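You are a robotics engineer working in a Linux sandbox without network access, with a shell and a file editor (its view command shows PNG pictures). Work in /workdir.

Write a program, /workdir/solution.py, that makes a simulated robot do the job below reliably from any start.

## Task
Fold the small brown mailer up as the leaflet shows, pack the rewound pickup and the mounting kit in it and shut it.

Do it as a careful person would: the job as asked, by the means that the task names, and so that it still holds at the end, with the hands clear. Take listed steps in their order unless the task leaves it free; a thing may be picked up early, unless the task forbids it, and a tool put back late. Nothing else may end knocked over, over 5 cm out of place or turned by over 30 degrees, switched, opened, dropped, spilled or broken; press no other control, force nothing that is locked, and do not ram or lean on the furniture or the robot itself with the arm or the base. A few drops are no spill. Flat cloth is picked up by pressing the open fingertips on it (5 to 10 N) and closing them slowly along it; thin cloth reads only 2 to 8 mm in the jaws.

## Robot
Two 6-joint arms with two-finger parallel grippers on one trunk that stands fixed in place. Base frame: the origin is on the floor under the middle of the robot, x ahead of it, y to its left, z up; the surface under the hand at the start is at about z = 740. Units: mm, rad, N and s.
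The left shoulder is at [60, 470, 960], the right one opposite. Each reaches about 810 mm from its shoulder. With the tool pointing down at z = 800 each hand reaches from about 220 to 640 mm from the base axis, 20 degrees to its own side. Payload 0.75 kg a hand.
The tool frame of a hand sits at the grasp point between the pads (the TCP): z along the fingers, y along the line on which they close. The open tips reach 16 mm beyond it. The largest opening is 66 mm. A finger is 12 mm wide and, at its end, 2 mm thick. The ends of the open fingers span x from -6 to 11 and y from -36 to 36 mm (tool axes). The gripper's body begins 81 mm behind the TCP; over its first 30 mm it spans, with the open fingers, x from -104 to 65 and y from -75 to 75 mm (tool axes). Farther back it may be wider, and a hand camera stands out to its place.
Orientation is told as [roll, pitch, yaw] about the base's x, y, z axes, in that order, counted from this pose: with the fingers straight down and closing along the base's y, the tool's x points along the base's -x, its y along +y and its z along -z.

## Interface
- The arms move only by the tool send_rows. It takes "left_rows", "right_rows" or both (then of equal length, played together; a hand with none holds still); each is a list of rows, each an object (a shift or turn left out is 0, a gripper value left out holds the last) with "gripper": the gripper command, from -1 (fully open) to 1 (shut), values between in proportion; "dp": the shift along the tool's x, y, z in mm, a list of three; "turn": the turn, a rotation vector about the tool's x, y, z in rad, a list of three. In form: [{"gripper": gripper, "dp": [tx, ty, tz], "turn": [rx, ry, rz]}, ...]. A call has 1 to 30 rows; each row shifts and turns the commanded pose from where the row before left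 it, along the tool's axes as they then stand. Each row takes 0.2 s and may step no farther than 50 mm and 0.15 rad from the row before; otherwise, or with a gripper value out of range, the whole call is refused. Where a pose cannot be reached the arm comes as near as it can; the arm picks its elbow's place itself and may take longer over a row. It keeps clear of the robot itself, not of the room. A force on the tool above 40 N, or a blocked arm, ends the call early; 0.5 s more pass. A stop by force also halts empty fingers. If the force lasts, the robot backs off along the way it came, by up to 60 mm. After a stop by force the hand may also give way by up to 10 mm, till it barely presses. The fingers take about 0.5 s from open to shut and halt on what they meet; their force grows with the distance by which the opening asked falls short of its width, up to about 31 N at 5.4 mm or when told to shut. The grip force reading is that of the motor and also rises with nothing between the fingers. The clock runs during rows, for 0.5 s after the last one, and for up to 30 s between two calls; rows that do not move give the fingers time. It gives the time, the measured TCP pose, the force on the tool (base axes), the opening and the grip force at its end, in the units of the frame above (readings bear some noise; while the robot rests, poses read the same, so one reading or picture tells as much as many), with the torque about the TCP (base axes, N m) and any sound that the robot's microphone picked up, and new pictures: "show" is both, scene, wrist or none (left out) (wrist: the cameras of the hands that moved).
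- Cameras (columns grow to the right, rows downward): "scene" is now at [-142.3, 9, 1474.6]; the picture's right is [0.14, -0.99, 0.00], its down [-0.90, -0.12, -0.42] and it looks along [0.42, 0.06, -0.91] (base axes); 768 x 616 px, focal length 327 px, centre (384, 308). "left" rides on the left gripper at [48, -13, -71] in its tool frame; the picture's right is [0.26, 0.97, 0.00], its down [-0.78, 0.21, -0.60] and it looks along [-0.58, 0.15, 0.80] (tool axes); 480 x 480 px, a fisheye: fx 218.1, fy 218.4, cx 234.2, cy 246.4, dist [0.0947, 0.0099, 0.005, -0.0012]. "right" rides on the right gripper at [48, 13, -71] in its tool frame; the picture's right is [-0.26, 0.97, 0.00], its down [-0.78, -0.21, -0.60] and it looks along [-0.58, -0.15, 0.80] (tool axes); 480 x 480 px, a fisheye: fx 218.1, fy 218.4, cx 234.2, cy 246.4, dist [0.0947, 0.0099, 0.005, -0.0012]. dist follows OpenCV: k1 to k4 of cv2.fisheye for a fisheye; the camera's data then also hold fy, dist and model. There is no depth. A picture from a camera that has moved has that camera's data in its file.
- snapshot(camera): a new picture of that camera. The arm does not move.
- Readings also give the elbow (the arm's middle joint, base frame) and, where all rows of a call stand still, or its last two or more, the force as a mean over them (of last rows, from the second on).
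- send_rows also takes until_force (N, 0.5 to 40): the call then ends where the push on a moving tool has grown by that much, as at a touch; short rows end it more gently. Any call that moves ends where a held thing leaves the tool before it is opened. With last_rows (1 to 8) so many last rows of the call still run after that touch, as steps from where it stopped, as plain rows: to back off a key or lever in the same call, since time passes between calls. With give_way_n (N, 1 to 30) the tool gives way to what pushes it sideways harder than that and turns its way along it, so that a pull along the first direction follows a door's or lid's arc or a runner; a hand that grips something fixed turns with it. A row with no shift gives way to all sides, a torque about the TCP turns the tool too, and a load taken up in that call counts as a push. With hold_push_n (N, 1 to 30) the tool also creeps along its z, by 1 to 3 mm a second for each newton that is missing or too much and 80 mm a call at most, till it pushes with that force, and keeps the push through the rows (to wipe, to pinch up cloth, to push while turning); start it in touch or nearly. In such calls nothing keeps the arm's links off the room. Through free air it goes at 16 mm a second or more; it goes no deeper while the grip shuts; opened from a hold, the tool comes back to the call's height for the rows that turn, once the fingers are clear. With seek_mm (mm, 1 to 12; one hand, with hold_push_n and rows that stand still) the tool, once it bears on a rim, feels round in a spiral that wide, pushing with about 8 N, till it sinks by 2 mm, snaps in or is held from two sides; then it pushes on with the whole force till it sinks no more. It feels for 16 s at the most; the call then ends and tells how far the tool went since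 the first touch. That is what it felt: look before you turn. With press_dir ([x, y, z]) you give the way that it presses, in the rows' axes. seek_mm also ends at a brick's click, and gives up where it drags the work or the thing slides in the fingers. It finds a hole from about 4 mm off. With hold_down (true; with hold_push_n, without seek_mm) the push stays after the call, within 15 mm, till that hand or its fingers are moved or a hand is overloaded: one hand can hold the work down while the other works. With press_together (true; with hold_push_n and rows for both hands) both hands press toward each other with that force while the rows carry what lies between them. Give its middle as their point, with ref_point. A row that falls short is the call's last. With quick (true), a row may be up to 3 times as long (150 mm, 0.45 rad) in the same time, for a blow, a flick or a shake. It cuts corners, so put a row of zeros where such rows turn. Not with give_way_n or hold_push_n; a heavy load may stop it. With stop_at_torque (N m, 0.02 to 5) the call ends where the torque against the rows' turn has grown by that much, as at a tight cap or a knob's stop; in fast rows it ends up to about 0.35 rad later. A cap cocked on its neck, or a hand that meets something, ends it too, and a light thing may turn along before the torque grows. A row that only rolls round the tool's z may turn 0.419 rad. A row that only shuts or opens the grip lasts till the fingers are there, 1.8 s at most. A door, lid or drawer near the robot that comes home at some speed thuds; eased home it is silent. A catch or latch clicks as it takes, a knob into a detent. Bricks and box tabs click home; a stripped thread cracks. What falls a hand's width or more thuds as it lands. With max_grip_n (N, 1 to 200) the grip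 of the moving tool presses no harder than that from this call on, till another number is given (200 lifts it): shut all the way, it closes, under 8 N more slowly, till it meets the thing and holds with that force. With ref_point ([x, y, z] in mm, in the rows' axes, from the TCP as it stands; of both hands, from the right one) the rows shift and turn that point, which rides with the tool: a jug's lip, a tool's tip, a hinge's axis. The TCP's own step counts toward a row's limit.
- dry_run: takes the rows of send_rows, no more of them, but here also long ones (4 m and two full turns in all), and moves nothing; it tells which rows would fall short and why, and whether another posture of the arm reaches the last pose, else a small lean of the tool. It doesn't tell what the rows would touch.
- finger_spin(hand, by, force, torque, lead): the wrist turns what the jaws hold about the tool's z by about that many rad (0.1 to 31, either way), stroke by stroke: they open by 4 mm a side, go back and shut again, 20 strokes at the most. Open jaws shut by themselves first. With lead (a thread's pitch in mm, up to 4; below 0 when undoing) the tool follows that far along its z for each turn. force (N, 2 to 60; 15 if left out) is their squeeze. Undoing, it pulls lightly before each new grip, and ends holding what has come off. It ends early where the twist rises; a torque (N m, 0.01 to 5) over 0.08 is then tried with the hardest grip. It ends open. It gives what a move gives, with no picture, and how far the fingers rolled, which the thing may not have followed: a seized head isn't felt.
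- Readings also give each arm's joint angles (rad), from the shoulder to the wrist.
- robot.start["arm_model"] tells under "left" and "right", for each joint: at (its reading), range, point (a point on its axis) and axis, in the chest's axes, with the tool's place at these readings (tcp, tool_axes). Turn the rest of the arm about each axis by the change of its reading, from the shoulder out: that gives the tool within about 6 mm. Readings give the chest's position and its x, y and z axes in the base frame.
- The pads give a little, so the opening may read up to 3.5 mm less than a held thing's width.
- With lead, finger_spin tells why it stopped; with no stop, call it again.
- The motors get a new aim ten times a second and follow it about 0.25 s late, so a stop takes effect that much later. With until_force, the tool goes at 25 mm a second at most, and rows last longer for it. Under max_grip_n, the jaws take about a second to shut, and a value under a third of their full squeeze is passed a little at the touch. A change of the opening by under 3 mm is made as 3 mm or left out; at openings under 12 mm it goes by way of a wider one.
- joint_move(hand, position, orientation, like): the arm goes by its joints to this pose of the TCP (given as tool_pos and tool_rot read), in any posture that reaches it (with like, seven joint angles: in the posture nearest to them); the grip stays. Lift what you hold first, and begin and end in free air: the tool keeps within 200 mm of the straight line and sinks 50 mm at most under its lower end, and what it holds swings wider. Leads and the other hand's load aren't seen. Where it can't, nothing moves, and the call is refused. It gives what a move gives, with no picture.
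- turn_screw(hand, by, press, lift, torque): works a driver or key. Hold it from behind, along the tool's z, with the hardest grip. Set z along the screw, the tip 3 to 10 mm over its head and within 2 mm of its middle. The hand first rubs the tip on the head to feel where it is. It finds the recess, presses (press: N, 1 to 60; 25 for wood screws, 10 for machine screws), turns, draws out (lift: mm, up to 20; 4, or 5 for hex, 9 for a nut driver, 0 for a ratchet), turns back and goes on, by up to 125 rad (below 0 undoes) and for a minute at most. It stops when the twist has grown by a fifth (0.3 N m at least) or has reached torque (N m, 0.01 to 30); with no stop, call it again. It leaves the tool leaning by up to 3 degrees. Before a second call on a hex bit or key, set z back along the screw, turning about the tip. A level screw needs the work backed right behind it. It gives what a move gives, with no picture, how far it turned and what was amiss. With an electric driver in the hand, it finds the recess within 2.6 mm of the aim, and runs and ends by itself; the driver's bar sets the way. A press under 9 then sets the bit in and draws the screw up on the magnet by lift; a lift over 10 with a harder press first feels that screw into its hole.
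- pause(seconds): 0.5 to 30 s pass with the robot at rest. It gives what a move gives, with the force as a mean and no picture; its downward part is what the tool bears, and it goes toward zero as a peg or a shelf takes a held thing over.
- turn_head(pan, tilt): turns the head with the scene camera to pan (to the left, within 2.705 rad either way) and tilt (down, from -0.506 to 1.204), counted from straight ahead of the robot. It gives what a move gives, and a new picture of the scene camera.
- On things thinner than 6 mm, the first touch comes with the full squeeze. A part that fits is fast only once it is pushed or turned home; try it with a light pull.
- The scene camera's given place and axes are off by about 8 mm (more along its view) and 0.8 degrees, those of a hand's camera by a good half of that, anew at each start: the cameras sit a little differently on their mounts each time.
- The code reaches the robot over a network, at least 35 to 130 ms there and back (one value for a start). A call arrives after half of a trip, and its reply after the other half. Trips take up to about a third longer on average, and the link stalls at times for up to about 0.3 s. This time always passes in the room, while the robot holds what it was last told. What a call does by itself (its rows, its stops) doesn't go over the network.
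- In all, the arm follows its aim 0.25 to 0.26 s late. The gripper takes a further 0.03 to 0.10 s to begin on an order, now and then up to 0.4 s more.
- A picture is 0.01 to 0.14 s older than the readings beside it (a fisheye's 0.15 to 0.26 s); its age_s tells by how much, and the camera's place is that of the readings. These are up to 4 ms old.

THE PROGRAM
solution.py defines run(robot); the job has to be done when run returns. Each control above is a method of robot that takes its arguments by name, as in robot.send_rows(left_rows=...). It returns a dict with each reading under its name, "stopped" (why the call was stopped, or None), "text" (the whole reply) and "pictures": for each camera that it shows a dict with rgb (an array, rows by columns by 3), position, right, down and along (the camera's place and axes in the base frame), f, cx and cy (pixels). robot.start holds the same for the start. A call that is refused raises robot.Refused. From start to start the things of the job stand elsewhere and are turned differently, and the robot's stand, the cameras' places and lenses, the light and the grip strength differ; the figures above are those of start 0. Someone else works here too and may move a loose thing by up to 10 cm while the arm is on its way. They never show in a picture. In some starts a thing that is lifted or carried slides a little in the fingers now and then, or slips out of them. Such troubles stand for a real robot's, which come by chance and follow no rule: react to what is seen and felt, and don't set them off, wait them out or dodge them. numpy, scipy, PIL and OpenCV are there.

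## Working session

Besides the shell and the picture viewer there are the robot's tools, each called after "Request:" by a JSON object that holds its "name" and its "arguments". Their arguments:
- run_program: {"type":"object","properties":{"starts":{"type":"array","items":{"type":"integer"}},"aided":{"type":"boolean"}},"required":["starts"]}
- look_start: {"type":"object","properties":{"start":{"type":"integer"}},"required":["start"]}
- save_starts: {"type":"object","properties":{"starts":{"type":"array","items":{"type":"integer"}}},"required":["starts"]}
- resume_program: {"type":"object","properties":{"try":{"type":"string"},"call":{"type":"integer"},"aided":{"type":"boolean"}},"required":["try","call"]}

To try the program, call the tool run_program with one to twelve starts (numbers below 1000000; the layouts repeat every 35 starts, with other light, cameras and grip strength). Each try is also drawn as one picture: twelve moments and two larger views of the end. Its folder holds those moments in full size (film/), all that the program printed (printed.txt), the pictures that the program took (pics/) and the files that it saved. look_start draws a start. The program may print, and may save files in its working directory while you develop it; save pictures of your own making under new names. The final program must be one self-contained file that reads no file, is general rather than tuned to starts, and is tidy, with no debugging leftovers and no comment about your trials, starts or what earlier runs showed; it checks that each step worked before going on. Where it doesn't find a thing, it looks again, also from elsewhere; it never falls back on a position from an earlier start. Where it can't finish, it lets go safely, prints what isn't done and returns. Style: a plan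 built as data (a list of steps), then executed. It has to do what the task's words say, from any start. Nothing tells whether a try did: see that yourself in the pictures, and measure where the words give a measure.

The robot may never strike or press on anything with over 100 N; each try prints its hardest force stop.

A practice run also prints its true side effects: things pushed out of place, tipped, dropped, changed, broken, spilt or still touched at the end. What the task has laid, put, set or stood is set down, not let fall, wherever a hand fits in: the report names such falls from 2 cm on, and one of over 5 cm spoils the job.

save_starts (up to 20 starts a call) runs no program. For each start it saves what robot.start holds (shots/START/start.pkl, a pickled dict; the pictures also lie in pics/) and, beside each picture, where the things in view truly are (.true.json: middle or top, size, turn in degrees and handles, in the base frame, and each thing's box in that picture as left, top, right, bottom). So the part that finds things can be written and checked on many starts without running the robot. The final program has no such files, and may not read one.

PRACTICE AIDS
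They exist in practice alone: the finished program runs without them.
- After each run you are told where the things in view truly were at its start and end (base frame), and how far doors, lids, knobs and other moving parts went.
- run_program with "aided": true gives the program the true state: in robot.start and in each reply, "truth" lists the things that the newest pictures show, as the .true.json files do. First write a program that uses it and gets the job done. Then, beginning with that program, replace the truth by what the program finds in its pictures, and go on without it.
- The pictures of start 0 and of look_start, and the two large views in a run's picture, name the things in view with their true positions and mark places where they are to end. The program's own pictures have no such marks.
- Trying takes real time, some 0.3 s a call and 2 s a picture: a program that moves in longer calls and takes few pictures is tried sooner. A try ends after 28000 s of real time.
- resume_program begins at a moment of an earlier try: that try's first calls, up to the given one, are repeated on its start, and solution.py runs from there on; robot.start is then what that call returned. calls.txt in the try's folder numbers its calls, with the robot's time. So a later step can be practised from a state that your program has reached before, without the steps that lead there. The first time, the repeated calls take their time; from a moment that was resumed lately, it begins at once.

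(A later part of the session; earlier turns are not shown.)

```bash
cd /workdir; cat f/skills.py
```

```text
OUT, BACK, UP = EX, EY, EZ
OTHER = {"left": "right", "right": "left"}
SQUARE = -math.pi / 2
STATION_Y = 18.0
CLEAR_OF_BOARD_Y = 45.0
BOARD_ASIDE_Y = -345.0
SET_TIME = 10.0
SIDE_PARTS = (" outer", " top", " inner")


def cos(degrees):
    return math.cos(math.radians(degrees))


def sin(degrees):
    return math.sin(math.radians(degrees))


def lean(out=0.0, back=0.0):
    """The fingers' direction when the hand leans outward and toward the lid by these angles."""
    a = math.hypot(out, back) + 1e-9
    return -vec(out / a * sin(a), back / a * sin(a), cos(a))


def own(job, hand, v):
    """A direction told in the mailer's frame, with X toward the hand's own side."""
    return job.box[:3, :3] @ (np.asarray(v, float) * vec(-SIDE[hand], 1, 1))


def put(job, hand, point, z, x, finger=None, opening=0.0):
    """The tool's pose with its tip, or that of the finger on one side, at a point told as for own()."""
    R = aim(own(job, hand, z), own(job, hand, x))
    tip = TIP if finger is None else TIP + EY * np.sign(R[:, 1] @ own(job, hand, finger)) * opening / 2
    return at(R, job.box[:3, 3] + own(job, hand, point), tip)


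def drawn_back(T, distance):
    return moved(T, -T[:3, 2] * distance)


def parking(hand):
    return at(aim(-EZ, -EY * SIDE[hand]), (330, 480 * SIDE[hand], 930))


def park(job, hand):
    let_go(job, hand)
    if gap(job.arms[hand].goal, parking(hand))[0] > 45:
        job.travel(hand, parking(hand), grip=-1)


def ready(job, hand, x):
    """Brings a hand beside the mailer, rolled for what comes next, where its camera sees that side."""
    let_go(job, hand)
    T = put(job, hand, (190, -10, 120), lean(20), x)
    if max(np.divide(gap(job.arms[hand].goal, T), (15, 0.1))) > 1:
        job.travel(hand, T)


def inspect(job, hand, x, shift=3.0):
    ready(job, hand, x)
    job.look(hand, shift=shift)


def overview(job, hand, x, y):
    """Brings a hand to where its camera sees a place on the table from above."""
    R = aim(vec(0, -0.3 * SIDE[hand], -1), EY * SIDE[hand])
    job.travel(hand, at(R, (np.clip(x, 330, 440), np.clip(y * SIDE[hand] + 120, 100, 480) * SIDE[hand], 900)), grip=-1)


def find(job, name, centre, reach, floor=0.0):
    """Looks for a thing with the scene camera, and then with the right hand's."""
    for camera in ("scene", "right"):
        if camera == "right":
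            overview(job, camera, *centre[:2])
        place, fit = job.spot(job.shoot(camera)[0], name, centre, reach, floor=floor)
        if fit > THINGS[name].enough:
            job.places[name] = place
            return place
    raise Setback("the %s wasn't found" % name)


def survey(job):
    for hand in SIDE:
        job.sync(hand, parking(hand))
    cameras = ["left", "scene"] if job.attempt else ["scene"]
    if job.attempt:
        overview(job, "left", 380, 100 * job.attempt)
    shots, fresh = job.shoot(*cameras), job.tracker.state()
    job.tracker.hunt(shots[0], (380, 150, SQUARE), 260, 1.2)
    if job.tracker.update(shots, tries=6) < 0.5:
        job.tracker.restore(fresh)
        raise Setback("the flat mailer wasn't found")
    find(job, "board", (400, -170, 0), 230)
    job.note_clutter(shots[-1])


def viewpoint(job, hand, R, shot):
    """The place from which a hand, turned this way, sees most of the blank from near by."""
    arm, rim = job.arms[hand], apply(job.box, RIM_POINT[~RIM_CREASE][::5])
    far_limit = job.room_ahead(100, 300) - 55

    def worth(T):
        corners = apply(T, hull_corners(hand))
        if corners[:, 0].max() > far_limit or corners[:, 2].min() < TABLE + 60 or not arm.can_take(T, 55):
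            return 0.0
        points = apply(inv(T @ arm.mount), rim)
        uv = shot.pixels(points)
        return np.sum((shot.within(uv) & (uv[:, 1] < 225)) / np.maximum(np.linalg.norm(points, axis=1), 200))

    poses = [at(R, (x, y * SIDE[hand], z)) for x, y, z in lattice((380, 140, 850), (90, 200, 25), (30, 40, 25))]
    best = max(poses, key=worth)
    return best if worth(best) > 0.04 else None


def calibrate(job, hand):
    """Learns where the arm truly is from its camera's views of the flat blank."""
    views = [(15, 0, OUT), (30, -20, OUT), (45, 5, -BACK), (5, 15, -BACK), (45, 0, -OUT), (40, -10, BACK), (5, -20, BACK)]
    park(job, OTHER[hand])
    job.look()
    mirror, lens = rot(EZ, SQUARE) @ np.diag([-SIDE[hand], 1, 1]), View(job.robot.start["pictures"][hand])
    tracker, before, good = job.tracker, job.tracker.state(), 0
    for out, back, x in views[job.attempt:] + views[:job.attempt]:
        T = viewpoint(job, hand, aim(mirror @ lean(out, back), mirror @ x), lens)
        if T is None:
            continue
        job.travel(hand, T, grip=-1)
        guess, shots = tracker.state(), job.shoot(hand)
        if tracker.update(shots, tries=10 if good < 2 else 2) > 0.55:
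            good += 1
        else:
            tracker.restore(guess)
            job.look()
    if good < 4:
        tracker.restore(before)
        raise Setback("the %s camera's views don't fit the mailer" % hand)


def slide(job, hand, A, B, top):
    """Presses the open fingertips on something flat and draws it from A to B, poses at the table's level."""
    job.follow(hand, [moved(A, EZ * (top + 15))], step=15)
    job.follow(hand, [moved(A, EZ * top)], step=5)
    touch = job.arms[hand].now()[2, 3] - A[2, 3]
    beyond = unit(B[:3, 3] - A[:3, 3]) * 6
    path = [moved(A, EZ * (touch - 2)), moved(B, EZ * (touch - 2) + beyond)]
    job.follow(hand, path, step=10, push=-EZ * 9)
    job.follow(hand, [moved(B, EZ * (top + 70))], step=25)


def free_spot(job, R):
    """The point near the board's middle where the open fingertips have most room between the goods."""
    board = on_table(*job.places["board"])

    def room(point):
        tips, rooms = point + np.outer((-34, 34), R[:, 1]), [18.0]
        for name in ("kit", "pickup"):
            if name in job.places:
                local = np.abs(apply(inv(on_table(*job.places[name])), tips))[:, :2]
                size = vec(THINGS[name].length + 10, THINGS[name].width) / 2
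                rooms.append(np.linalg.norm(np.maximum(local - size, 0), axis=1).min())
        return min(rooms) - 0.1 * np.linalg.norm(point - board[:3, 3])

    return max((apply(board, (0, y, 0)) for y in range(-60, 61, 3)), key=room)


def shift_board(job, goal, within):
    arm = job.arms["right"]
    for _ in range(4):
        park(job, "right")
        place = find(job, "board", job.places["board"], 130)
        turn = 0.0 if len(goal) < 3 else wrap(2 * (goal[2] - place[2])) / 2
        if math.dist(place[:2], goal[:2]) < within and abs(turn) < 0.2:
            return
        job.places = {"board": place}
        for name in {"kit", "pickup"} - job.packed:
            find(job, name, place, 170, floor=THINGS["board"].height)
        carry = on_table(*goal[:2], place[2] + turn) @ inv(on_table(*place))
        axes = [aim(vec(-0.1, 0.2, -1), on_table(*place)[:3, 1] * s) for s in (1, -1)]
        choices = [at(R, free_spot(job, R)) for R in axes]
        choices = [A for A in choices if arm.can_take(A, 15) and arm.can_take(carry @ A, 15)]
        need(choices, "the board is out of reach")
        A = min(choices, key=lambda A: abs(arm.joints(A)[5]))
        job.travel("right", moved(A, EZ * 55), grip=-1)
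        job.board_home = place if job.board_home is None else job.board_home
        slide(job, "right", A, carry @ A, THINGS["board"].height)
        job.places["board"] = vec(*goal[:2], place[2] + turn)
    raise Setback("the board didn't go where it should")


def set_board_aside(job):
    shift_board(job, (min(400.0, job.room_ahead(BOARD_ASIDE_Y, 100) - 110), BOARD_ASIDE_Y), 20)


def station_x(job, flat):
    """How far out to work: as far as the front wall needs, but with the flat lid short of what stands there."""
    room = job.room_ahead(STATION_Y, 120)
    wanted = np.clip(room - 315, 385, 398)
    return np.clip(room - 278, 305, wanted) if flat else wanted


def station(job, flat=False):
    """Drags the unfinished mailer to where both hands can work on it."""
    goal = on_table(station_x(job, flat), STATION_Y, SQUARE)

    def press(hand, M, pin, height):
        R = aim(vec(0, -0.55 * SIDE[hand], -1), -EY * SIDE[hand])
        return at(R, apply(M, (-SIDE[hand] * pin[0], pin[1], height)))

    def reachable_pin(hand):
        pins = [(103, 80)] * flat + [(140, 0), (175, 0)]
        return next((pin for pin in pins if job.arms[hand].can_take(press(hand, job.box, pin, 2))), None)

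    for tries in range(6):
        distance, turn = gap(job.box, goal)
        if distance < 8 + 2 * tries and turn < 0.04 + 0.01 * tries:
            return
        for hand in SIDE:
            let_go(job, hand)
        pins = {hand: reachable_pin(hand) for hand in SIDE}
        P = lambda hand, M, height: press(hand, M, pins[hand], height)
        if all(pins.values()):
            for hand in SIDE:
                if gap(job.arms[OTHER[hand]].goal, P(hand, job.box, 30))[0] < 190:
                    park(job, OTHER[hand])
                job.travel(hand, P(hand, job.box, 30), grip=1)
            if job.look(*SIDE) > 12:
                continue
            job.trace({hand: line(job.arms[hand].goal, P(hand, job.box, 2), 6) for hand in SIDE})
            path = line(job.box, moved(goal, unit(goal[:3, 3] - job.box[:3, 3]) * 7), 8, 0.04)
            job.trace({hand: [P(hand, M, 3) for M in path] for hand in SIDE}, -EZ * 6)
            job.trace({hand: line(job.arms[hand].goal, P(hand, goal, 50), 20) for hand in SIDE})
            job.tracker.reset(PLACE, (*goal[:2, 3], SQUARE), (3, 3, 0.03))
            job.look(*SIDE, shift=9)
        else:
            hand = "left" if job.box[1, 3] > 0 else "right"
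            park(job, OTHER[hand])
            A = at(aim(vec(0, -0.3 * SIDE[hand], -1), -EY * SIDE[hand]), apply(job.box, (0, 45 * flat, 0)))
            shift = goal[:3, 3] + EY * max(50 - 20 * tries, 0) * SIDE[hand] - job.box[:3, 3]
            job.travel(hand, moved(A, EZ * 90), grip=-1)
            slide(job, hand, A, moved(A, shift), CARD)
            job.tracker.x[:2] += shift[:2] * 0.9
            job.look(hand, shift=20)
    raise Setback("the mailer didn't go where it should")


def centre_blank(job):
    job.look()
    station(job, flat=True)


def push_ahead(job):
    """With a fingertip at each ear of the standing back wall, pushes the blank out till its front is in easy reach."""
    def P(hand, off):
        return put(job, hand, (100, 46 - 20 * sin(job.fold(hand + " back ear")) - off, 16), lean(45, -10), -BACK)

    if job.attempt:
        job.look()
    x = station_x(job, False)
    if job.box[0, 3] > x - 12:
        return
    for hand in SIDE:
        ready(job, hand, -BACK)
    job.look(*SIDE)
    for hand in SIDE:
        job.travel(hand, drawn_back(P(hand, 12), 40), grip=1)
    job.trace({hand: line(job.arms[hand].goal, P(hand, 12), 12) for hand in SIDE})
    job.tracker.reset(PLACE, (x, job.box[1, 3], SQUARE), (5, 5, 0.03))
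    for off, back in ((0, 0), (15, 0), (15, 70)):
        job.trace({hand: line(job.arms[hand].goal, drawn_back(P(hand, off), back), 8 + off) for hand in SIDE})
    job.look(*SIDE, shift=6)
    need(job.box[0, 3] > x - 15, "the blank didn't go ahead")


PRESS_SPOTS = {
    "base, back": (69, 15, 47, 60),
    "base, front": (69, -27, 47, 46),
    "base, middle": (69, 0, 49, 30),
    "flap": (134, 0, 44, 60),
}


def hold_down(job, spot, hand="right"):
    """Presses the mailer on the table with two fingertips set apart."""
    if job.holds.get(hand) == spot:
        return
    X, Y, out, opening = PRESS_SPOTS[spot]
    if hand in job.holds:
        let_go(job, hand, 15)
    else:
        ready(job, hand, OUT)
    low = 5.5 * sin(out)
    P = lambda height: put(job, hand, (X, Y, height + low), lean(out), OUT)
    job.travel(hand, drawn_back(P(10), 25), grip=jaws(opening))
    need(job.look(OTHER[hand]) < 15, "the mailer has moved")
    job.follow(hand, [P(10), P(2)], step=6)
    job.holds[hand] = spot
    job.relax(hand, -EZ * 20)
    need(apply(job.arms[hand].now(), TIP)[2] < TABLE + 9 + low, "the hand didn't come down on the card")


def front_grip(job, hand):
    return put(job, hand, (38, -53, 48), lean(45), -OUT)


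def slide_box(job, hand, x, y):
    """With the front wall in the jaws, sets the box square at a place and holds it down there."""
    distance, turn = gap(job.box, on_table(x, y, SQUARE))
    if distance > 14 or turn > 0.07:
        job.tracker.reset(PLACE, (x, y, SQUARE), (6, 6, 0.03))
        job.follow(hand, [front_grip(job, hand)], step=8)
    job.relax(hand, -EZ * 10)


def hold_front(job, hand, x, y=STATION_Y):
    if job.holds.get(hand) == "front wall":
        return
    inspect(job, hand, -OUT)
    job.travel(hand, moved(front_grip(job, hand), EZ * 40), grip=jaws(24))
    need(job.look(hand) < 12, "the mailer has moved")
    job.follow(hand, [front_grip(job, hand)], step=8)
    job.holds[hand] = "front wall"
    job.play({}, {hand: 1}, rest=3)
    slide_box(job, hand, x, y)


def backstop_path(job, hand):
    P = lambda off: put(job, hand, (24, 58 + off, 38), lean(52, 29), OUT)
    return [moved(P(0), own(job, hand, (170, -20, 70))), moved(P(20), own(job, hand, (70, 0, 20))), P(15), P(-1)]


def let_go(job, hand, far=70.0):
    hold, arm = job.holds.pop(hand, None), job.arms[hand]
    if hold == "front wall":
        job.relax(hand)
        job.play({}, {hand: jaws(13)}, rest=1)
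        job.follow(hand, [drawn_back(moved(arm.goal, EZ * up), back) for up, back in ((15, 15), (20, 100))], step=15)
    elif hold in THINGS:
        if holding(job, hold):
            job.follow(hand, [moved(arm.goal, EZ * (TABLE + 105 - arm.goal[2, 3]))], step=15)
            leave_box(job)
            job.travel(hand, moved(job.fetched_from, EZ * 80))
            job.follow(hand, [job.fetched_from], step=8)
        release(job, hold)
    elif hold == "back wall":
        job.follow(hand, backstop_path(job, hand)[-2::-1], step=15)
    elif hold:
        job.follow(hand, [drawn_back(moved(arm.goal, EZ * 10), back) for back in (0, far)], step=20)


def scoop(job, hand, panel, edge, radius, x, top=75.0):
    """The outer finger presses on a flat flap's cut edge and takes it up along its arc by friction."""
    arm, grip, press = job.arms[hand], 42, 11 + job.attempt
    P = lambda p, opening=grip: put(job, hand, vec(*edge, 0) + p, lean(4), x, OUT, opening)
    outward = lambda t: OUT * cos(t) + UP * sin(t)
    arc = lambda t, less: outward(t) * (radius - less) - OUT * radius
    job.travel(hand, P(UP * 25 + OUT * 5, 66), grip=-1)
    job.look(hand)
    job.follow(hand, [P(UP * height + OUT * 5, 66) for height in (10, -2)], step=4)
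    job.relax(hand, -EZ * 4)
    job.play({}, {hand: jaws(grip)}, rest=1)
    ground = apply(arm.now(), TIP)[2] - apply(P(vec(0, 0, 0)), TIP)[2]
    job.follow(hand, [P(arc(0, press) + UP * min(ground - 1, 2))], step=6)
    job.expect(panel, 15, 12)
    lifted = angle = 0.0
    while angle < top:
        lifted += min(3 + lifted / 6, 10)
< truncated lines 368-485 >
...ld(wall) > 80, "the wall doesn't stand upright")


def side_folds(job, hand):
    return np.cumsum([job.fold(hand + part) for part in SIDE_PARTS])


def astride_side(job, hand, X, z, out, front, opening=0.0):
    """The tool's pose with the tip of the inner finger at (X, z)."""
    return put(job, hand, (X, front / 8, z), lean(out, -front), -BACK, -OUT, opening)


def work_side(job, hand, waypoints):
    for waypoint in waypoints:
        job.follow(hand, [astride_side(job, hand, *waypoint)], step=5, grip=jaws(waypoint[-1]), ramp=True)
        need(gap(job.arms[hand].now(), job.arms[hand].goal)[0] < 17, "the side wall is stuck")


def lift_side(job, hand):
    steady(job, hand)
    ready(job, hand, BACK)
    if hand == "left":
        hold_down(job, "base, middle")
    for _ in range(5):
        if side_folds(job, hand)[2] > 17:
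            return
        job.expect(hand + " top", 3, 5)
        scoop(job, hand, hand + " inner", (205.7, -22), 60, BACK)
    raise Setback("the side flap didn't come up")


def crease_top(job, hand):
    """Raises the side with the shut fingers and presses their back on it, which sets the upper of its two folds."""
    P = lambda X, z, out: astride_side(job, hand, X, z, out, 0)
    outer, top, inner = side_folds(job, hand)
    if outer < 30:
        X = 89.2 + 59.1 * cos(outer) + 6.7 * cos(top) + 59 * cos(inner)
        z = max(59.1 * sin(outer) + 6.7 * sin(top) + 59 * sin(inner) - 23.5, 8)
        job.travel(hand, P(X + 30, z + 40, 40), grip=1)
        job.follow(hand, [P(X, z, 40)])
        way_up = [P(185, 13, 43), P(152, 19, 47), P(141, 42, 47)]
    else:
        job.travel(hand, P(175, 75, 47), grip=1)
        way_up = [P(150, 58, 47)]
    job.follow(hand, way_up + [P(119, 62, 47), P(100, 68, 50)], step=7)
    job.follow(hand, [P(84, 72, 56)], step=5)
    work_side(job, hand, [(X, z, 58, 0, 0) for X, z in ((76, 68), (68, 62), (64, 58))])
    for inward, down in ((2, 15), (4, 27)):
        job.relax(hand, own(job, hand, (-inward, 0, -down)))
    job.creased.add(hand)
    job.wait(SET_TIME)
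    job.follow(hand, [P(75, 72, 56), P(125, 80, 45)], step=8)


def seat_side(job, hand, standing):
    """Takes the side between the jaws, stands it up, closes it and strokes its inner panel down to the slot."""
    P = lambda *waypoint: astride_side(job, hand, *waypoint)
    way_in = [(92, 62, 35, 0, 40), (75, 66, 35, 6, 40), (62, 68, 32, 12, 38), (55, 62, 24, 20, 36),
              (53, 50, 14, 28, 36), (53, 35, 5, 31, 36), (53, 22, 0, 28, 36)][2 * standing:]
    job.travel(hand, drawn_back(P(*way_in[0]), 39), grip=jaws(40))
    work_side(job, hand, way_in)
    for squeeze, push in ((14, 23), (18, 27), (12, 27)):
        job.follow(hand, [P(70, 24, -3, 27, 17)], step=4, grip=jaws(17), ramp=True)
        job.follow(hand, [P(75, 17, -3, 27, 10)], step=2, grip=1, rest=3, max_grip_n=squeeze)
        if not job.clicks:
            job.relax(hand, -EZ * push)
        for _ in range(4):
            if not job.clicks:
                job.wait(2)
        job.relax(hand)
        job.play({}, {hand: jaws(17)}, rest=2, max_grip_n=200)
        if job.clicks:
            break
    job.follow(hand, [P(67, 22, 0, 27, 24), P(67, 80, 0, 27, 24)], step=10, grip=jaws(24))


def press_side(job, hand):
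    """Presses on top of the doubled wall, which drives its tab home."""
    P = lambda z: put(job, hand, (77.5, 0, z), lean(6, -20), OUT)
    job.travel(hand, P(85), grip=1)
    job.follow(hand, [P(70), P(59)], step=4)
    job.relax(hand, -EZ * 16)
    job.wait(1)
    job.follow(hand, [P(85)], step=10)


def view_side(job, hand):
    """Finds out how far a side is rolled; gives whether it stands."""
    parts = [hand + part for part in SIDE_PARTS]
    for part in parts:
        job.expect(part, 55, 32)
    ready(job, hand, -BACK)
    states = ((3, 3, 35), (5, 10, 58), (45, 10, 50), (50, 52, 40), (47, 35, 72), (90, 70, 108), (90, 83, 96))
    job.look(hand, shift=8, guesses=[dict(zip(parts, state)) for state in states])
    return job.fold(parts[0]) > 80


def roll_side(job, hand):
    """Raises a side, rolls it over the ears and locks it."""
    standing = False
    if job.attempt:
        standing = view_side(job, hand)
        lift_side(job, hand)
    else:
        job.clicks = 0
    if hand not in job.creased:
        crease_top(job, hand)
    if not job.clicks:
        seat_side(job, hand, standing)
    if not job.clicks and view_side(job, hand):
        press_side(job, hand)
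    need(job.clicks, "the side's tab didn't click into its slot")
    for part, angle in zip(SIDE_PARTS + (" back ear", " front ear"), (90, 83, 96, 90, 90)):
        job.expect(hand + part, angle, 1)
    inspect(job, hand, -BACK, shift=5)


def fold_wing(job, hand, x):
    """Sweeps a wing of the standing lid round, well past square."""
    wing = hand + " wing"

    def P(angle):
        along, behind = OUT * cos(angle) - BACK * sin(angle), OUT * sin(angle) + BACK * cos(angle)
        hinge = vec(72, 51.5 + 94 * cos(job.fold("back")) + 35 * -sin(job.fold("lid")) - 2 - 3 * cos(angle) * (angle > 10), 94)
        return put(job, hand, hinge + along * 31 + behind * (2.5 + 4.5 * abs(cos(angle))), lean(58), -BACK)

    ready(job, hand, -BACK)
    hold_front(job, OTHER[hand], x)
    job.look(hand, shift=5)
    for far in (160, 168):
        if job.fold(wing) > 72:
            return
        start = min(job.fold(wing), 55) - 30
        job.travel(hand, drawn_back(P(start), 60), grip=1)
        job.follow(hand, [P(start)], step=12)
        job.expect(wing, 60, 28)
        job.follow(hand, [P(angle) for angle in np.linspace(start, far, 14)[1:]], step=8)
        job.wait(SET_TIME)
        job.follow(hand, [P(angle) for angle in np.linspace(far, 75, 6)] + [drawn_back(P(75), 70)], step=15)
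        job.expect("lid", job.fold("lid"), 4)
        inspect(job, hand, -BACK)
    need(job.fold(wing) > 65, "the wing didn't stay in")


def holding(job, name):
    return abs(job.arms["right"].opening - THINGS[name].width) < 6


def release(job, name):
    job.holds.pop("right", None)
    job.play({}, {"right": jaws(THINGS[name].width + 9)}, rest=2, max_grip_n=200)
    job.follow("right", [moved(job.arms["right"].goal, EZ * 25)], step=12)


def lies_within(T, place, half):
    return (np.abs(apply(inv(T), (*place[:2], TABLE))[:2]) < half).all()


def floor_at(job, place):
    """The height of what a thing at this place lies on."""
    if lies_within(job.box, place, (80, 50)):
        return CARD
    return THINGS["board"].height * lies_within(on_table(*job.places["board"]), place, (65, 85))


def in_box(job, X, Y, z):
    """The right hand's pose for goods in the box: it leans to the front to get past the lid."""
    return put(job, "right", (X, Y, z), lean(0, -20), BACK)


def way_in(job, X):
    return [in_box(job, 130, -45, 90), in_box(job, X, -45, 88), in_box(job, X, 0, 86)]


def leave_box(job):
    """Takes the right hand, if it is in or over the box, up and out past the wing."""
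    T = job.arms["right"].goal
    X, Y, z = apply(inv(job.box) @ T, TIP)
    if abs(X) < 110 and abs(Y) < 70:
        job.follow("right", [moved(T, EZ * max(76 - z, 0))] + way_in(job, X)[1::-1], step=25)


def peer_into_box(job, name):
    """The thing's place in the box as the right hand sees it from above, or None."""
    place, fit = job.spot(job.shoot("right")[0], name, (*job.box[:2, 3], 0), (45, 70), floor=CARD)
    return place if fit > THINGS[name].enough else None


def grasp(job, name, place):
    """Takes a thing by its long sides, a little above the surface that the fingertips feel beside it."""
    hand, arm, thing, floor = "right", job.arms["right"], THINGS[name], floor_at(job, place)

    def grips(place):
        for s in (1, -1):
            along = on_table(*place)[:3, 0] * s
            yield at(aim(along * sin(20) - EZ * cos(20), along), (*place[:2], TABLE + floor))

    choices = [A for A in grips(place) if arm.can_take(A, 20)]
    need(choices, "the %s is out of reach" % name)
    A = max(choices, key=lambda A: A[:3, 0] @ vec(1, 0.3, 0))
    if floor != CARD:
        job.travel(hand, moved(A, EZ * 80), grip=jaws(thing.width + 26))
        place, fit = job.spot(job.shoot(hand)[0], name, place, 15, 0.2, floor)
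        need(fit > thing.enough, "the %s has moved" % name)
        A = min(grips(place), key=lambda B: gap(A, B)[1])
    job.follow(hand, [moved(A, EZ * 30), moved(A, EZ * 8)], step=8, grip=jaws(thing.width + 22))
    job.follow(hand, [moved(A, -EZ * 4)], step=3)
    touch = arm.now()[2, 3] - A[2, 3]
    need(touch < 13, "the fingers came down on the %s" % name)
    job.fetched_from = moved(A, EZ * (touch + thing.grip_height))
    job.follow(hand, [job.fetched_from], step=3)
    job.settle(hand, 1.5, 2)
    job.holds[hand] = name
    job.play({}, {hand: 1}, rest=5, max_grip_n=thing.grip_force)
    need(holding(job, name), "the jaws missed the %s" % name)


def carry(job, name, move, *details, **options):
    move("right", *details, **options)
    need(holding(job, name), "the %s slipped out" % name)


def pack(job, name, X):
    """Sets a thing down on the floor of the box, lengthwise from front to back."""
    hand, thing, place = "right", THINGS[name], None
    if job.holds.get("left") == "front wall":
        slide_box(job, "left", 385, 0)
    leave_box(job)
    ready(job, hand, -BACK)
    park(job, "left")
    job.look(hand, shift=5)
    way = way_in(job, X)
    if job.attempt:
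        job.travel(hand, way[0], grip=jaws(thing.width + 22))
        job.follow(hand, way[1:], step=25)
        place = peer_into_box(job, name)
        if place is None or name in job.packed:
            leave_box(job)
        if place is not None and name in job.packed:
            return
    job.packed.discard(name)
    if place is None:
        park(job, hand)
        grasp(job, name, find(job, name, (390, -200, 0), (170, 270), THINGS["board"].height))
        carry(job, name, job.follow, [moved(job.fetched_from, EZ * 75)], step=15)
        carry(job, name, job.travel, way[0])
        for T in way[1:]:
            carry(job, name, job.follow, [T], step=25)
    else:
        grasp(job, name, place)
    level = CARD + 2 + thing.grip_height
    carry(job, name, job.follow, [in_box(job, X, 4, level + 12)], step=10)
    carry(job, name, job.follow, [in_box(job, X, 4, level - 3)], step=4)
    release(job, name)
    job.packed.add(name)
    job.follow(hand, [in_box(job, X, -10, 76)], step=20)
    place = peer_into_box(job, name)
    leave_box(job)
    need(place is not None, "the %s doesn't lie in the box" % name)


def fold_tuck(job, x):
    """Pinches the tuck flap from the side, bends it square and brings the lid part of the way down."""
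    hand = "left"

    def P(lid, tuck, deep=9):
        way = lambda angle: vec(0, cos(job.fold("back") + angle), sin(job.fold("back") + angle))
        point = vec(66 - deep, 51.5, 1.5) + way(0) * 58.9 + way(lid) * 99.7 + way(lid + tuck) * 27
        return put(job, hand, point, way(lid + tuck) * sin(10) - OUT * cos(10), way(lid + tuck))

    if job.attempt:
        ready(job, hand, -BACK)
        hold_front(job, "right", x)
        job.look(hand, shift=5)
    lid, tuck = job.fold("lid"), job.fold("tuck")
    if tuck > 40:
        return
    job.travel(hand, P(lid, tuck, -60), grip=jaws(30))
    job.follow(hand, [P(lid, tuck)], step=10)
    job.settle(hand)
    job.play({}, {hand: 1}, rest=3)
    job.expect("lid", 18, 12)
    job.expect("tuck", 35, 20)
    job.follow(hand, [P(lid + (15 - lid) * t, tuck + (90 - tuck) * t) for t in np.linspace(0.09, 1, 11)], step=8)
    let_go(job, "right")
    job.follow(hand, [P(angle, 90) for angle in np.linspace(20, 50, 7)], step=6)
    job.wait(4)
    job.follow(hand, [P(angle, 25 + 1.3 * angle) for angle in np.linspace(46, 26, 4)], step=8)
    job.play({}, {hand: jaws(16)}, rest=1)
    job.follow(hand, [P(26, 59, -50)], step=12)
    ready(job, "right", -OUT)
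    job.look(*SIDE, shift=6)
    need(job.fold("tuck") > 35, "the tuck flap didn't stay bent")


def view_lid(job, *hands):
    """Finds out how far the lid is down; gives whether it is shut."""
    job.expect("lid", 65, 28)
    job.expect("tuck", 80, 22)
    job.look(*hands, shift=8, guesses=[{"lid": lid, "tuck": tuck} for lid, tuck in ((91, 88), (70, 103), (30, 55))])
    return job.fold("lid") > 86


def shut_lid(job):
    """With one hand behind the box, the other cages the lid's front corner and steers the flap inside."""
    hand, hinge, cage = "left", vec(-26, 51, 60.4), 41
    along, normal = lambda t: vec(0, -sin(t), cos(t)), lambda t: vec(0, cos(t), sin(t))

    def P(Y, z, lid):
        tip = vec(hinge[0], Y, z)
        tilt = next((t for t in range(60) if (tip + normal(t) * cage - hinge) @ normal(lid) > 0), 60)
        return put(job, hand, tip, lean(max(8, 18 - tilt / 2), -tilt), OUT, -BACK, cage)

    Q = lambda Y, z: put(job, hand, (hinge[0], Y, z), lean(12, -8), OUT, BACK, 60)
    ready(job, "right", -OUT)
    if job.attempt:
        ready(job, hand, OUT)
        if view_lid(job, *SIDE):
            return
    path = backstop_path(job, "right")
    job.travel("right", path[0], grip=1)
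    job.holds["right"] = "back wall"
    job.follow("right", path[1:], step=15)
    job.look(hand, shift=4)
    lid = job.fold("lid") + job.fold("back") - 88
    _, Y, z = hinge + along(lid) * 99.7 + along(lid + job.fold("tuck")) * 32
    job.travel(hand, moved(P(Y, z + 25, lid), own(job, hand, OUT) * 130), grip=jaws(cage))
    job.follow(hand, [P(Y, z + 25, lid)], step=35)
    job.expect("lid", 55, 18)
    job.expect("tuck", 72, 10)
    steering = ((-39, 123, 39), (-38, 106, 44), (-33, 96, 48), (-34, 83, 57), (-36, 75, 67), (-50, 71, 76))
    for waypoint in [(Y, z, lid)] + [waypoint for waypoint in steering if waypoint[1] < z]:
        job.follow(hand, [P(*waypoint)], step=4)
    job.follow(hand, [Q(-16, 71)], step=2, grip=jaws(60), ramp=True)
    job.follow(hand, [Q(-17, 60)], step=4)
    job.relax(hand, -EZ * 12)
    job.wait(SET_TIME)
    job.follow(hand, [Q(-17, 130)], step=12)
    ready(job, hand, OUT)
    ready(job, "right", OUT)
    need(view_lid(job, *SIDE), "the lid didn't stay shut")


def clear_boards_place(job):
    """Pushes the shut box to the left, out of the board's way."""
    hand = "right"
    for _ in range(3):
        short = job.board_home[1] + 205 - job.box[1, 3]
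        if short < 5:
            return
        park(job, "left")
        P = lambda X, z: put(job, hand, (X, 0, z), lean(35), -OUT)
        job.travel(hand, P(115, 70), grip=jaws(60))
        job.follow(hand, [P(100, 25)], step=15)
        job.follow(hand, [P(80 - short, 25)], step=10)
        job.follow(hand, [P(100 - short, 30), P(160 - short, 110)], step=25)
        job.tracker.x[:2] += own(job, hand, -OUT * (short + 5))[:2]
        job.look(hand, shift=12)


def put_board_back(job):
    shift_board(job, job.board_home, 18)


def stand_clear(job):
    for hand in SIDE:
        park(job, hand)
    need(view_lid(job), "the lid has come open")
```

```bash
cd /workdir; sed -n 364,490p f/skills.py; cat f/plan.py f/job.py
```

```text
    job.expect(panel, 15, 12)
    lifted = angle = 0.0
    while angle < top:
        lifted += min(3 + lifted / 6, 10)
        angle = math.degrees(lifted / radius)
        job.follow(hand, [P(arc(angle, np.interp(angle, [20, 70], [press, press / 2])))], step=4)
        if angle < 30 and (arm.now()[:3, 3] - arm.goal[:3, 3]) @ own(job, hand, outward(angle)) < 1.3:
            break
    job.follow(hand, [P(arc(angle, -12)), P(arc(angle, -12) + UP * 15)], step=8)
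    job.expect(panel, max(0.45 * (angle - 11), 0), 14)
    inspect(job, hand, x)


def lift_ear(job, wall):
    """Bends up the left ear of a wall, so that the jaws get round it."""
    ear, s = "left %s ear" % wall, 1 if wall == "back" else -1
    if job.attempt:
        job.look()
    station(job, flat=wall == "back")
    for _ in range(5):
        if job.fold(ear) > 20 or job.fold(wall) > 15:
            return
        ready(job, "left", -BACK)
        hold_down(job, "base, " + wall)
        scoop(job, "left", ear, (126, 76 * s), 46, -BACK)
    raise Setback("the ear didn't come up")


def raise_wall(job, wall):
    """Takes a wall by its ear and folds it far over, so that it stands when it springs back."""
    hand, ear, s = "left", "left %s ear" % wall, 1 if wall == "back" else -1

    def P(angle, deep=11):
        along, out = vec(0, s * cos(angle), sin(angle)), -lean(47)
        across = unit(out - along * (along @ out))
        return put(job, hand, vec(80, s * 51.5, 1.5) + across * 35 + along * 27 - out * deep, -out, along)

    if job.attempt:
        inspect(job, hand, -BACK, shift=8)
    if job.fold(wall) > 62:
        return
    if job.attempt:
        lift_ear(job, wall)
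    hold_down(job, "flap")
    start = max(job.fold(wall), 0)
    job.travel(hand, moved(P(start, -35), EZ * 10), grip=jaws(26 + start / 3))
    job.follow(hand, [P(start, -22), P(start)], step=8)
    job.play({}, {hand: 1}, rest=3)
    for name, angle, spread in ((wall, 45, 20), (ear, 15, 14), ("right %s ear" % wall, 0, 8)):
        job.expect(name, angle, spread)
    job.follow(hand, [P(angle) for angle in np.arange(start + 5, 179, 7.5)], step=6)
    job.wait(SET_TIME)
    job.follow(hand, [P(angle) for angle in np.linspace(170, 88, 7)], step=6)
    job.play({}, {hand: jaws(30)}, rest=1)
    job.follow(hand, [P(88, -60)], step=20)
    job.expect(wall, 60, 28)
    inspect(job, hand, -BACK, shift=6)
    need(job.fold(wall) > 62, "the wall didn't stay up")


def steady(job, hand):
    """The other hand holds the mailer for work on this hand's side."""
    if hand == "right":
        let_go(job, "right")
        hold_front(job, "left", station_x(job, False), CLEAR_OF_BOARD_Y)
    elif "right" not in job.holds:
        job.look()
        station(job)
        ready(job, "left", BACK - OUT)
        hold_down(job, "flap")


def fold_ear(job, hand, wall):
    """Sweeps a standing wall's ear in, well past square."""
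    s, ear = 1 if wall == "back" else -1, "%s %s ear" % (hand, wall)
    facing = "%s %s ear" % (hand, "front" if wall == "back" else "back")

    def P(angle):
        t = job.fold(wall) + np.interp(angle, [10, 50, 110, 140], [0, 5, 5, -2])
        up, inward = vec(0, s * cos(t), sin(t)), vec(0, -s * sin(t), cos(t))
        along, behind = OUT * cos(angle) + inward * sin(angle), OUT * sin(angle) - inward * cos(angle)
        point = vec(80, s * 51.5, 1.5) + up * 13 + along * 35 + behind * (2.5 + 4.5 * abs(cos(angle)))
        return put(job, hand, point, lean(45, -np.interp(angle, [30, 130], [0, 17]) * (s > 0)), BACK)

    steady(job, hand)
    inspect(job, hand, BACK - OUT)
    for far in (146, 156, 164):
        if job.fold(ear) > 68:
            return
        start = min(job.fold(ear), 60) - 28
        job.travel(hand, drawn_back(P(start), 50), grip=1)
        job.follow(hand, [P(start)], step=12)
        job.expect(ear, 60, 28)
        job.expect(facing, job.fold(facing), 4 + job.fold(facing) / 12)
        job.follow(hand, [P(angle) for angle in np.linspace(start, far, 14)[1:]], step=8)
        job.wait(SET_TIME)
        job.follow(hand, [drawn_back(P(far), 120)], step=12)
        inspect(job, hand, BACK - OUT)
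    need(job.fold(ear) > 60, "the ear didn't stay in")


def square_wall(job, wall):
    """Nudges a wall that has sprung back until it stands nearly upright."""
    hand = "left"

    def P(angle, off):
        if wall == "front":
            return put(job, hand, (66, -51.5 - 42 * cos(angle) - off, 42), lean(45, -5), BACK)
        return put(job, hand, (104, 51.5 + 112 * cos(angle) + off, 112), lean(45), BACK)

    steady(job, hand)
    for far in (95, 99, 104) if wall == "back" else (98, 104, 111):
        start = job.fold(wall)
        if start > 84.5:
            return
        job.travel(hand, drawn_back(P(start, 23), 50), grip=1)
        job.follow(hand, [P(start, 23), P(far, 7)], step=8)
        job.expect(wall, 85, 6)
        job.wait(3)
        job.follow(hand, [P(90, 23), drawn_back(P(90, 23), 50)], step=12)
        inspect(job, hand, BACK - OUT)
    need(job.fold(wall) > 80, "the wall doesn't stand upright")


def side_folds(job, hand):
    return np.cumsum([job.fold(hand + part) for part in SIDE_PARTS])



PLAN = [
    ("find the mailer and the board", survey),
    ("measure the left arm", calibrate, "left"),
    ("measure the right arm", calibrate, "right"),
    ("slide the board aside", set_board_aside),
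    ("bring the blank between the hands", centre_blank),
    ("measure the right arm over the blank", calibrate, "right"),
    ("measure the left arm over the blank", calibrate, "left"),
    ("bend up the back wall's ear", lift_ear, "back"),
    ("raise the back wall", raise_wall, "back"),
    ("push the blank ahead", push_ahead),
    ("bend up the front wall's ear", lift_ear, "front"),
    ("raise the front wall", raise_wall, "front"),
    ("fold in the left front ear", fold_ear, "left", "front"),
    ("fold in the left back ear", fold_ear, "left", "back"),
    ("square the back wall", square_wall, "back"),
    ("square the front wall", square_wall, "front"),
    ("bend up the left side", lift_side, "left"),
    ("roll and lock the left side", roll_side, "left"),
    ("fold in the right front ear", fold_ear, "right", "front"),
    ("fold in the right back ear", fold_ear, "right", "back"),
    ("bend up the right side", lift_side, "right"),
    ("roll and lock the right side", roll_side, "right"),
    ("fold in the right wing", fold_wing, "right", 385),
    ("pack the mounting kit", pack, "kit", -21),
    ("pack the pickup", pack, "pickup", 27),
    ("fold in the left wing", fold_wing, "left", 365),
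    ("bend the tuck flap", fold_tuck, 365),
    ("shut the lid", shut_lid),
    ("make room for the board", clear_boards_place),
    ("slide the board back", put_board_back),
    ("take the hands away", stand_clear),
]


def stand_down(job):
    """Frees both hands, the working one first, and takes them up from the table."""
    for hand in sorted(SIDE, key=lambda hand: hand in job.holds):
        arm = job.arms[hand]
        try:
            if hand in job.holds:
                let_go(job, hand)
            elif apply(arm.now(), TIP)[2] < TABLE + 100 or arm.opening < 5:
                job.relax(hand)
                job.play({}, {hand: jaws(min(max(arm.opening + 8, 18), 66))}, rest=1, max_grip_n=200)
                job.follow(hand, [drawn_back(moved(arm.goal, EZ * 15), 75)], step=15)
            job.sync(hand)
        except Exception:
            continue


def carry_out(job, skill, details):
    """Tries a step up to three times; gives what went wrong, or None."""
    for job.attempt in range(3):
        try:
            return skill(job, *details)
        except Exception as setback:
            trouble = str(setback)
            stand_down(job)
    return trouble


def run(robot):
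    job = Job(robot)
    for number, (_, skill, *details) in enumerate(PLAN):
        trouble = carry_out(job, skill, details)
        if trouble:
            print("Gave up: %s. Not done: %s." % (trouble, "; ".join(step[0] for step in PLAN[number:])))
            return
    print("The mailer is folded, packed and shut.")


def rounded(length, width, height, radius):
    """Points around the top of a block with rounded corners, and their outward normals."""
    turn = np.linspace(0, 2 * math.pi, 64, endpoint=False) + 0.05
    half = vec(length, width) / 2
    ray = np.c_[np.cos(turn), np.sin(turn)]
    ray *= half / np.abs(ray).max(1, keepdims=True)
    core = np.clip(ray, radius - half, half - radius)
    normal = (ray - core) / np.linalg.norm(ray - core, axis=1, keepdims=True)
    return np.c_[core + normal * radius, np.full(64, height)], np.c_[normal, np.zeros(64)]


def blue_cue(inside, outside):
    return np.tanh((outside[..., 1] - inside[..., 1]) / 0.5) * (inside[..., 2] < 0.25) * (outside[..., 2] > 0.3)


def cream_cue(inside, outside):
    paler = outside[..., 1] - inside[..., 1] + 0.7 * np.minimum(inside[..., 0] - outside[..., 0], 0.5)
    return np.tanh(paler / 0.4) * (inside[..., 1] > -0.08) * (inside[..., 0] > 4.3) * (outside[..., 1] > -0.1)


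Thing = namedtuple("Thing", "length width height corner side cue enough grip_height grip_force")
THINGS = {
    "board": Thing(120, 160, 8, 2, 4, card_cue, 0.45, None, None),
    "kit": Thing(56, 40, 16, 2, 8, blue_cue, 0.3, 2.0, 9),
    "pickup": Thing(70, 18, 17, 8, 0, cream_cue, 0.58, 4.5, 16),
}


class Job(Rig):
    """The robot with what it knows of the table."""

    def __init__(self, robot):
        Rig.__init__(self, robot)
        self.tracker = Tracker(self.arms)
        self.holds = {}
        self.places = {}
        self.creased = set()
        self.packed = set()
        self.fetched_from = None
        self.attempt = 0
        self.board_home = None
        self.clutter = np.zeros((0, 2))

    @property
    def box(self):
        return self.tracker.box

    def fold(self, name):
        return self.tracker.fold(name)

    def expect(self, name, angle, spread):
        self.tracker.expect(name, angle, spread)

    def shoot(self, *cameras):
        self.wait(0.6)
        return [Shot(name, self.robot.snapshot(camera=name)["pictures"][name], self.arms) for name in cameras]

    def look(self, *hands, shift=3.0, guesses=({},)):
        """Brings the mailer's place and folds up to date; gives how far it had moved."""
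        tracker, before, shots = self.tracker, self.box, self.shoot("scene", *hands)
        tracker.loosen(shift)
        guess = tracker.state()
        share = tracker.update(shots, 1 + int(shift // 4), guesses)
        if share < 0.6:
            near = tracker.state()
            tracker.restore(guess)
            tracker.hunt(shots[0], guess[0][PLACE], 130, 0.7)
            wide = tracker.update(shots, 4, guesses)
            if wide < share + 0.05:
                tracker.restore(near)
            share = max(share, wide)
        if share < 0.4:
            tracker.restore(guess)
            raise Setback("the mailer doesn't look as it should")
        distance, turn = gap(before, self.box)
        return distance + turn * 100

    def spot(self, shot, name, centre, reach, turn=math.pi / 2, floor=0.0):
        """The best place for a thing in a shot, and how well it fits there."""
        thing = THINGS[name]
        points, normals = rounded(thing.length, thing.width, floor + thing.height, thing.corner)
        C = self.tracker.camera(shot)
        coarse = min(thing.width / 4, 8.0) * (1 if np.max(reach) > 40 else 0.6)
        return search(shot, C, points, normals, thing.cue, centre, reach, turn, coarse, thing.side)

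    def note_clutter(self, shot):
        """Keeps the places on the far part of the table where something other than wood or card shows."""
        cells = lattice((620, -100), (140, 400), (5, 5))
        points = np.c_[cells, np.full(len(cells), TABLE)]
        tones = shot.sample(shot.project(points[None], self.tracker.camera(shot)))[0]
        wood = np.median(tones[cells[:, 0] < 520], axis=0)
        white = (tones[:, 2] < 0.55 * wood[2]) & (tones[:, 0] > wood[0] + 0.15)
        off_board = np.linalg.norm(cells - self.places["board"][:2], axis=1) > 115
        self.clutter = cells[(white | (tones[:, 1] > wood[1] + 0.25)) & off_board]

    def room_ahead(self, y, half_width):
        ahead = np.sort(self.clutter[np.abs(self.clutter[:, 1] - y) < half_width, 0])
        return ahead[10] - 3 if len(ahead) > 10 else 760.0
```

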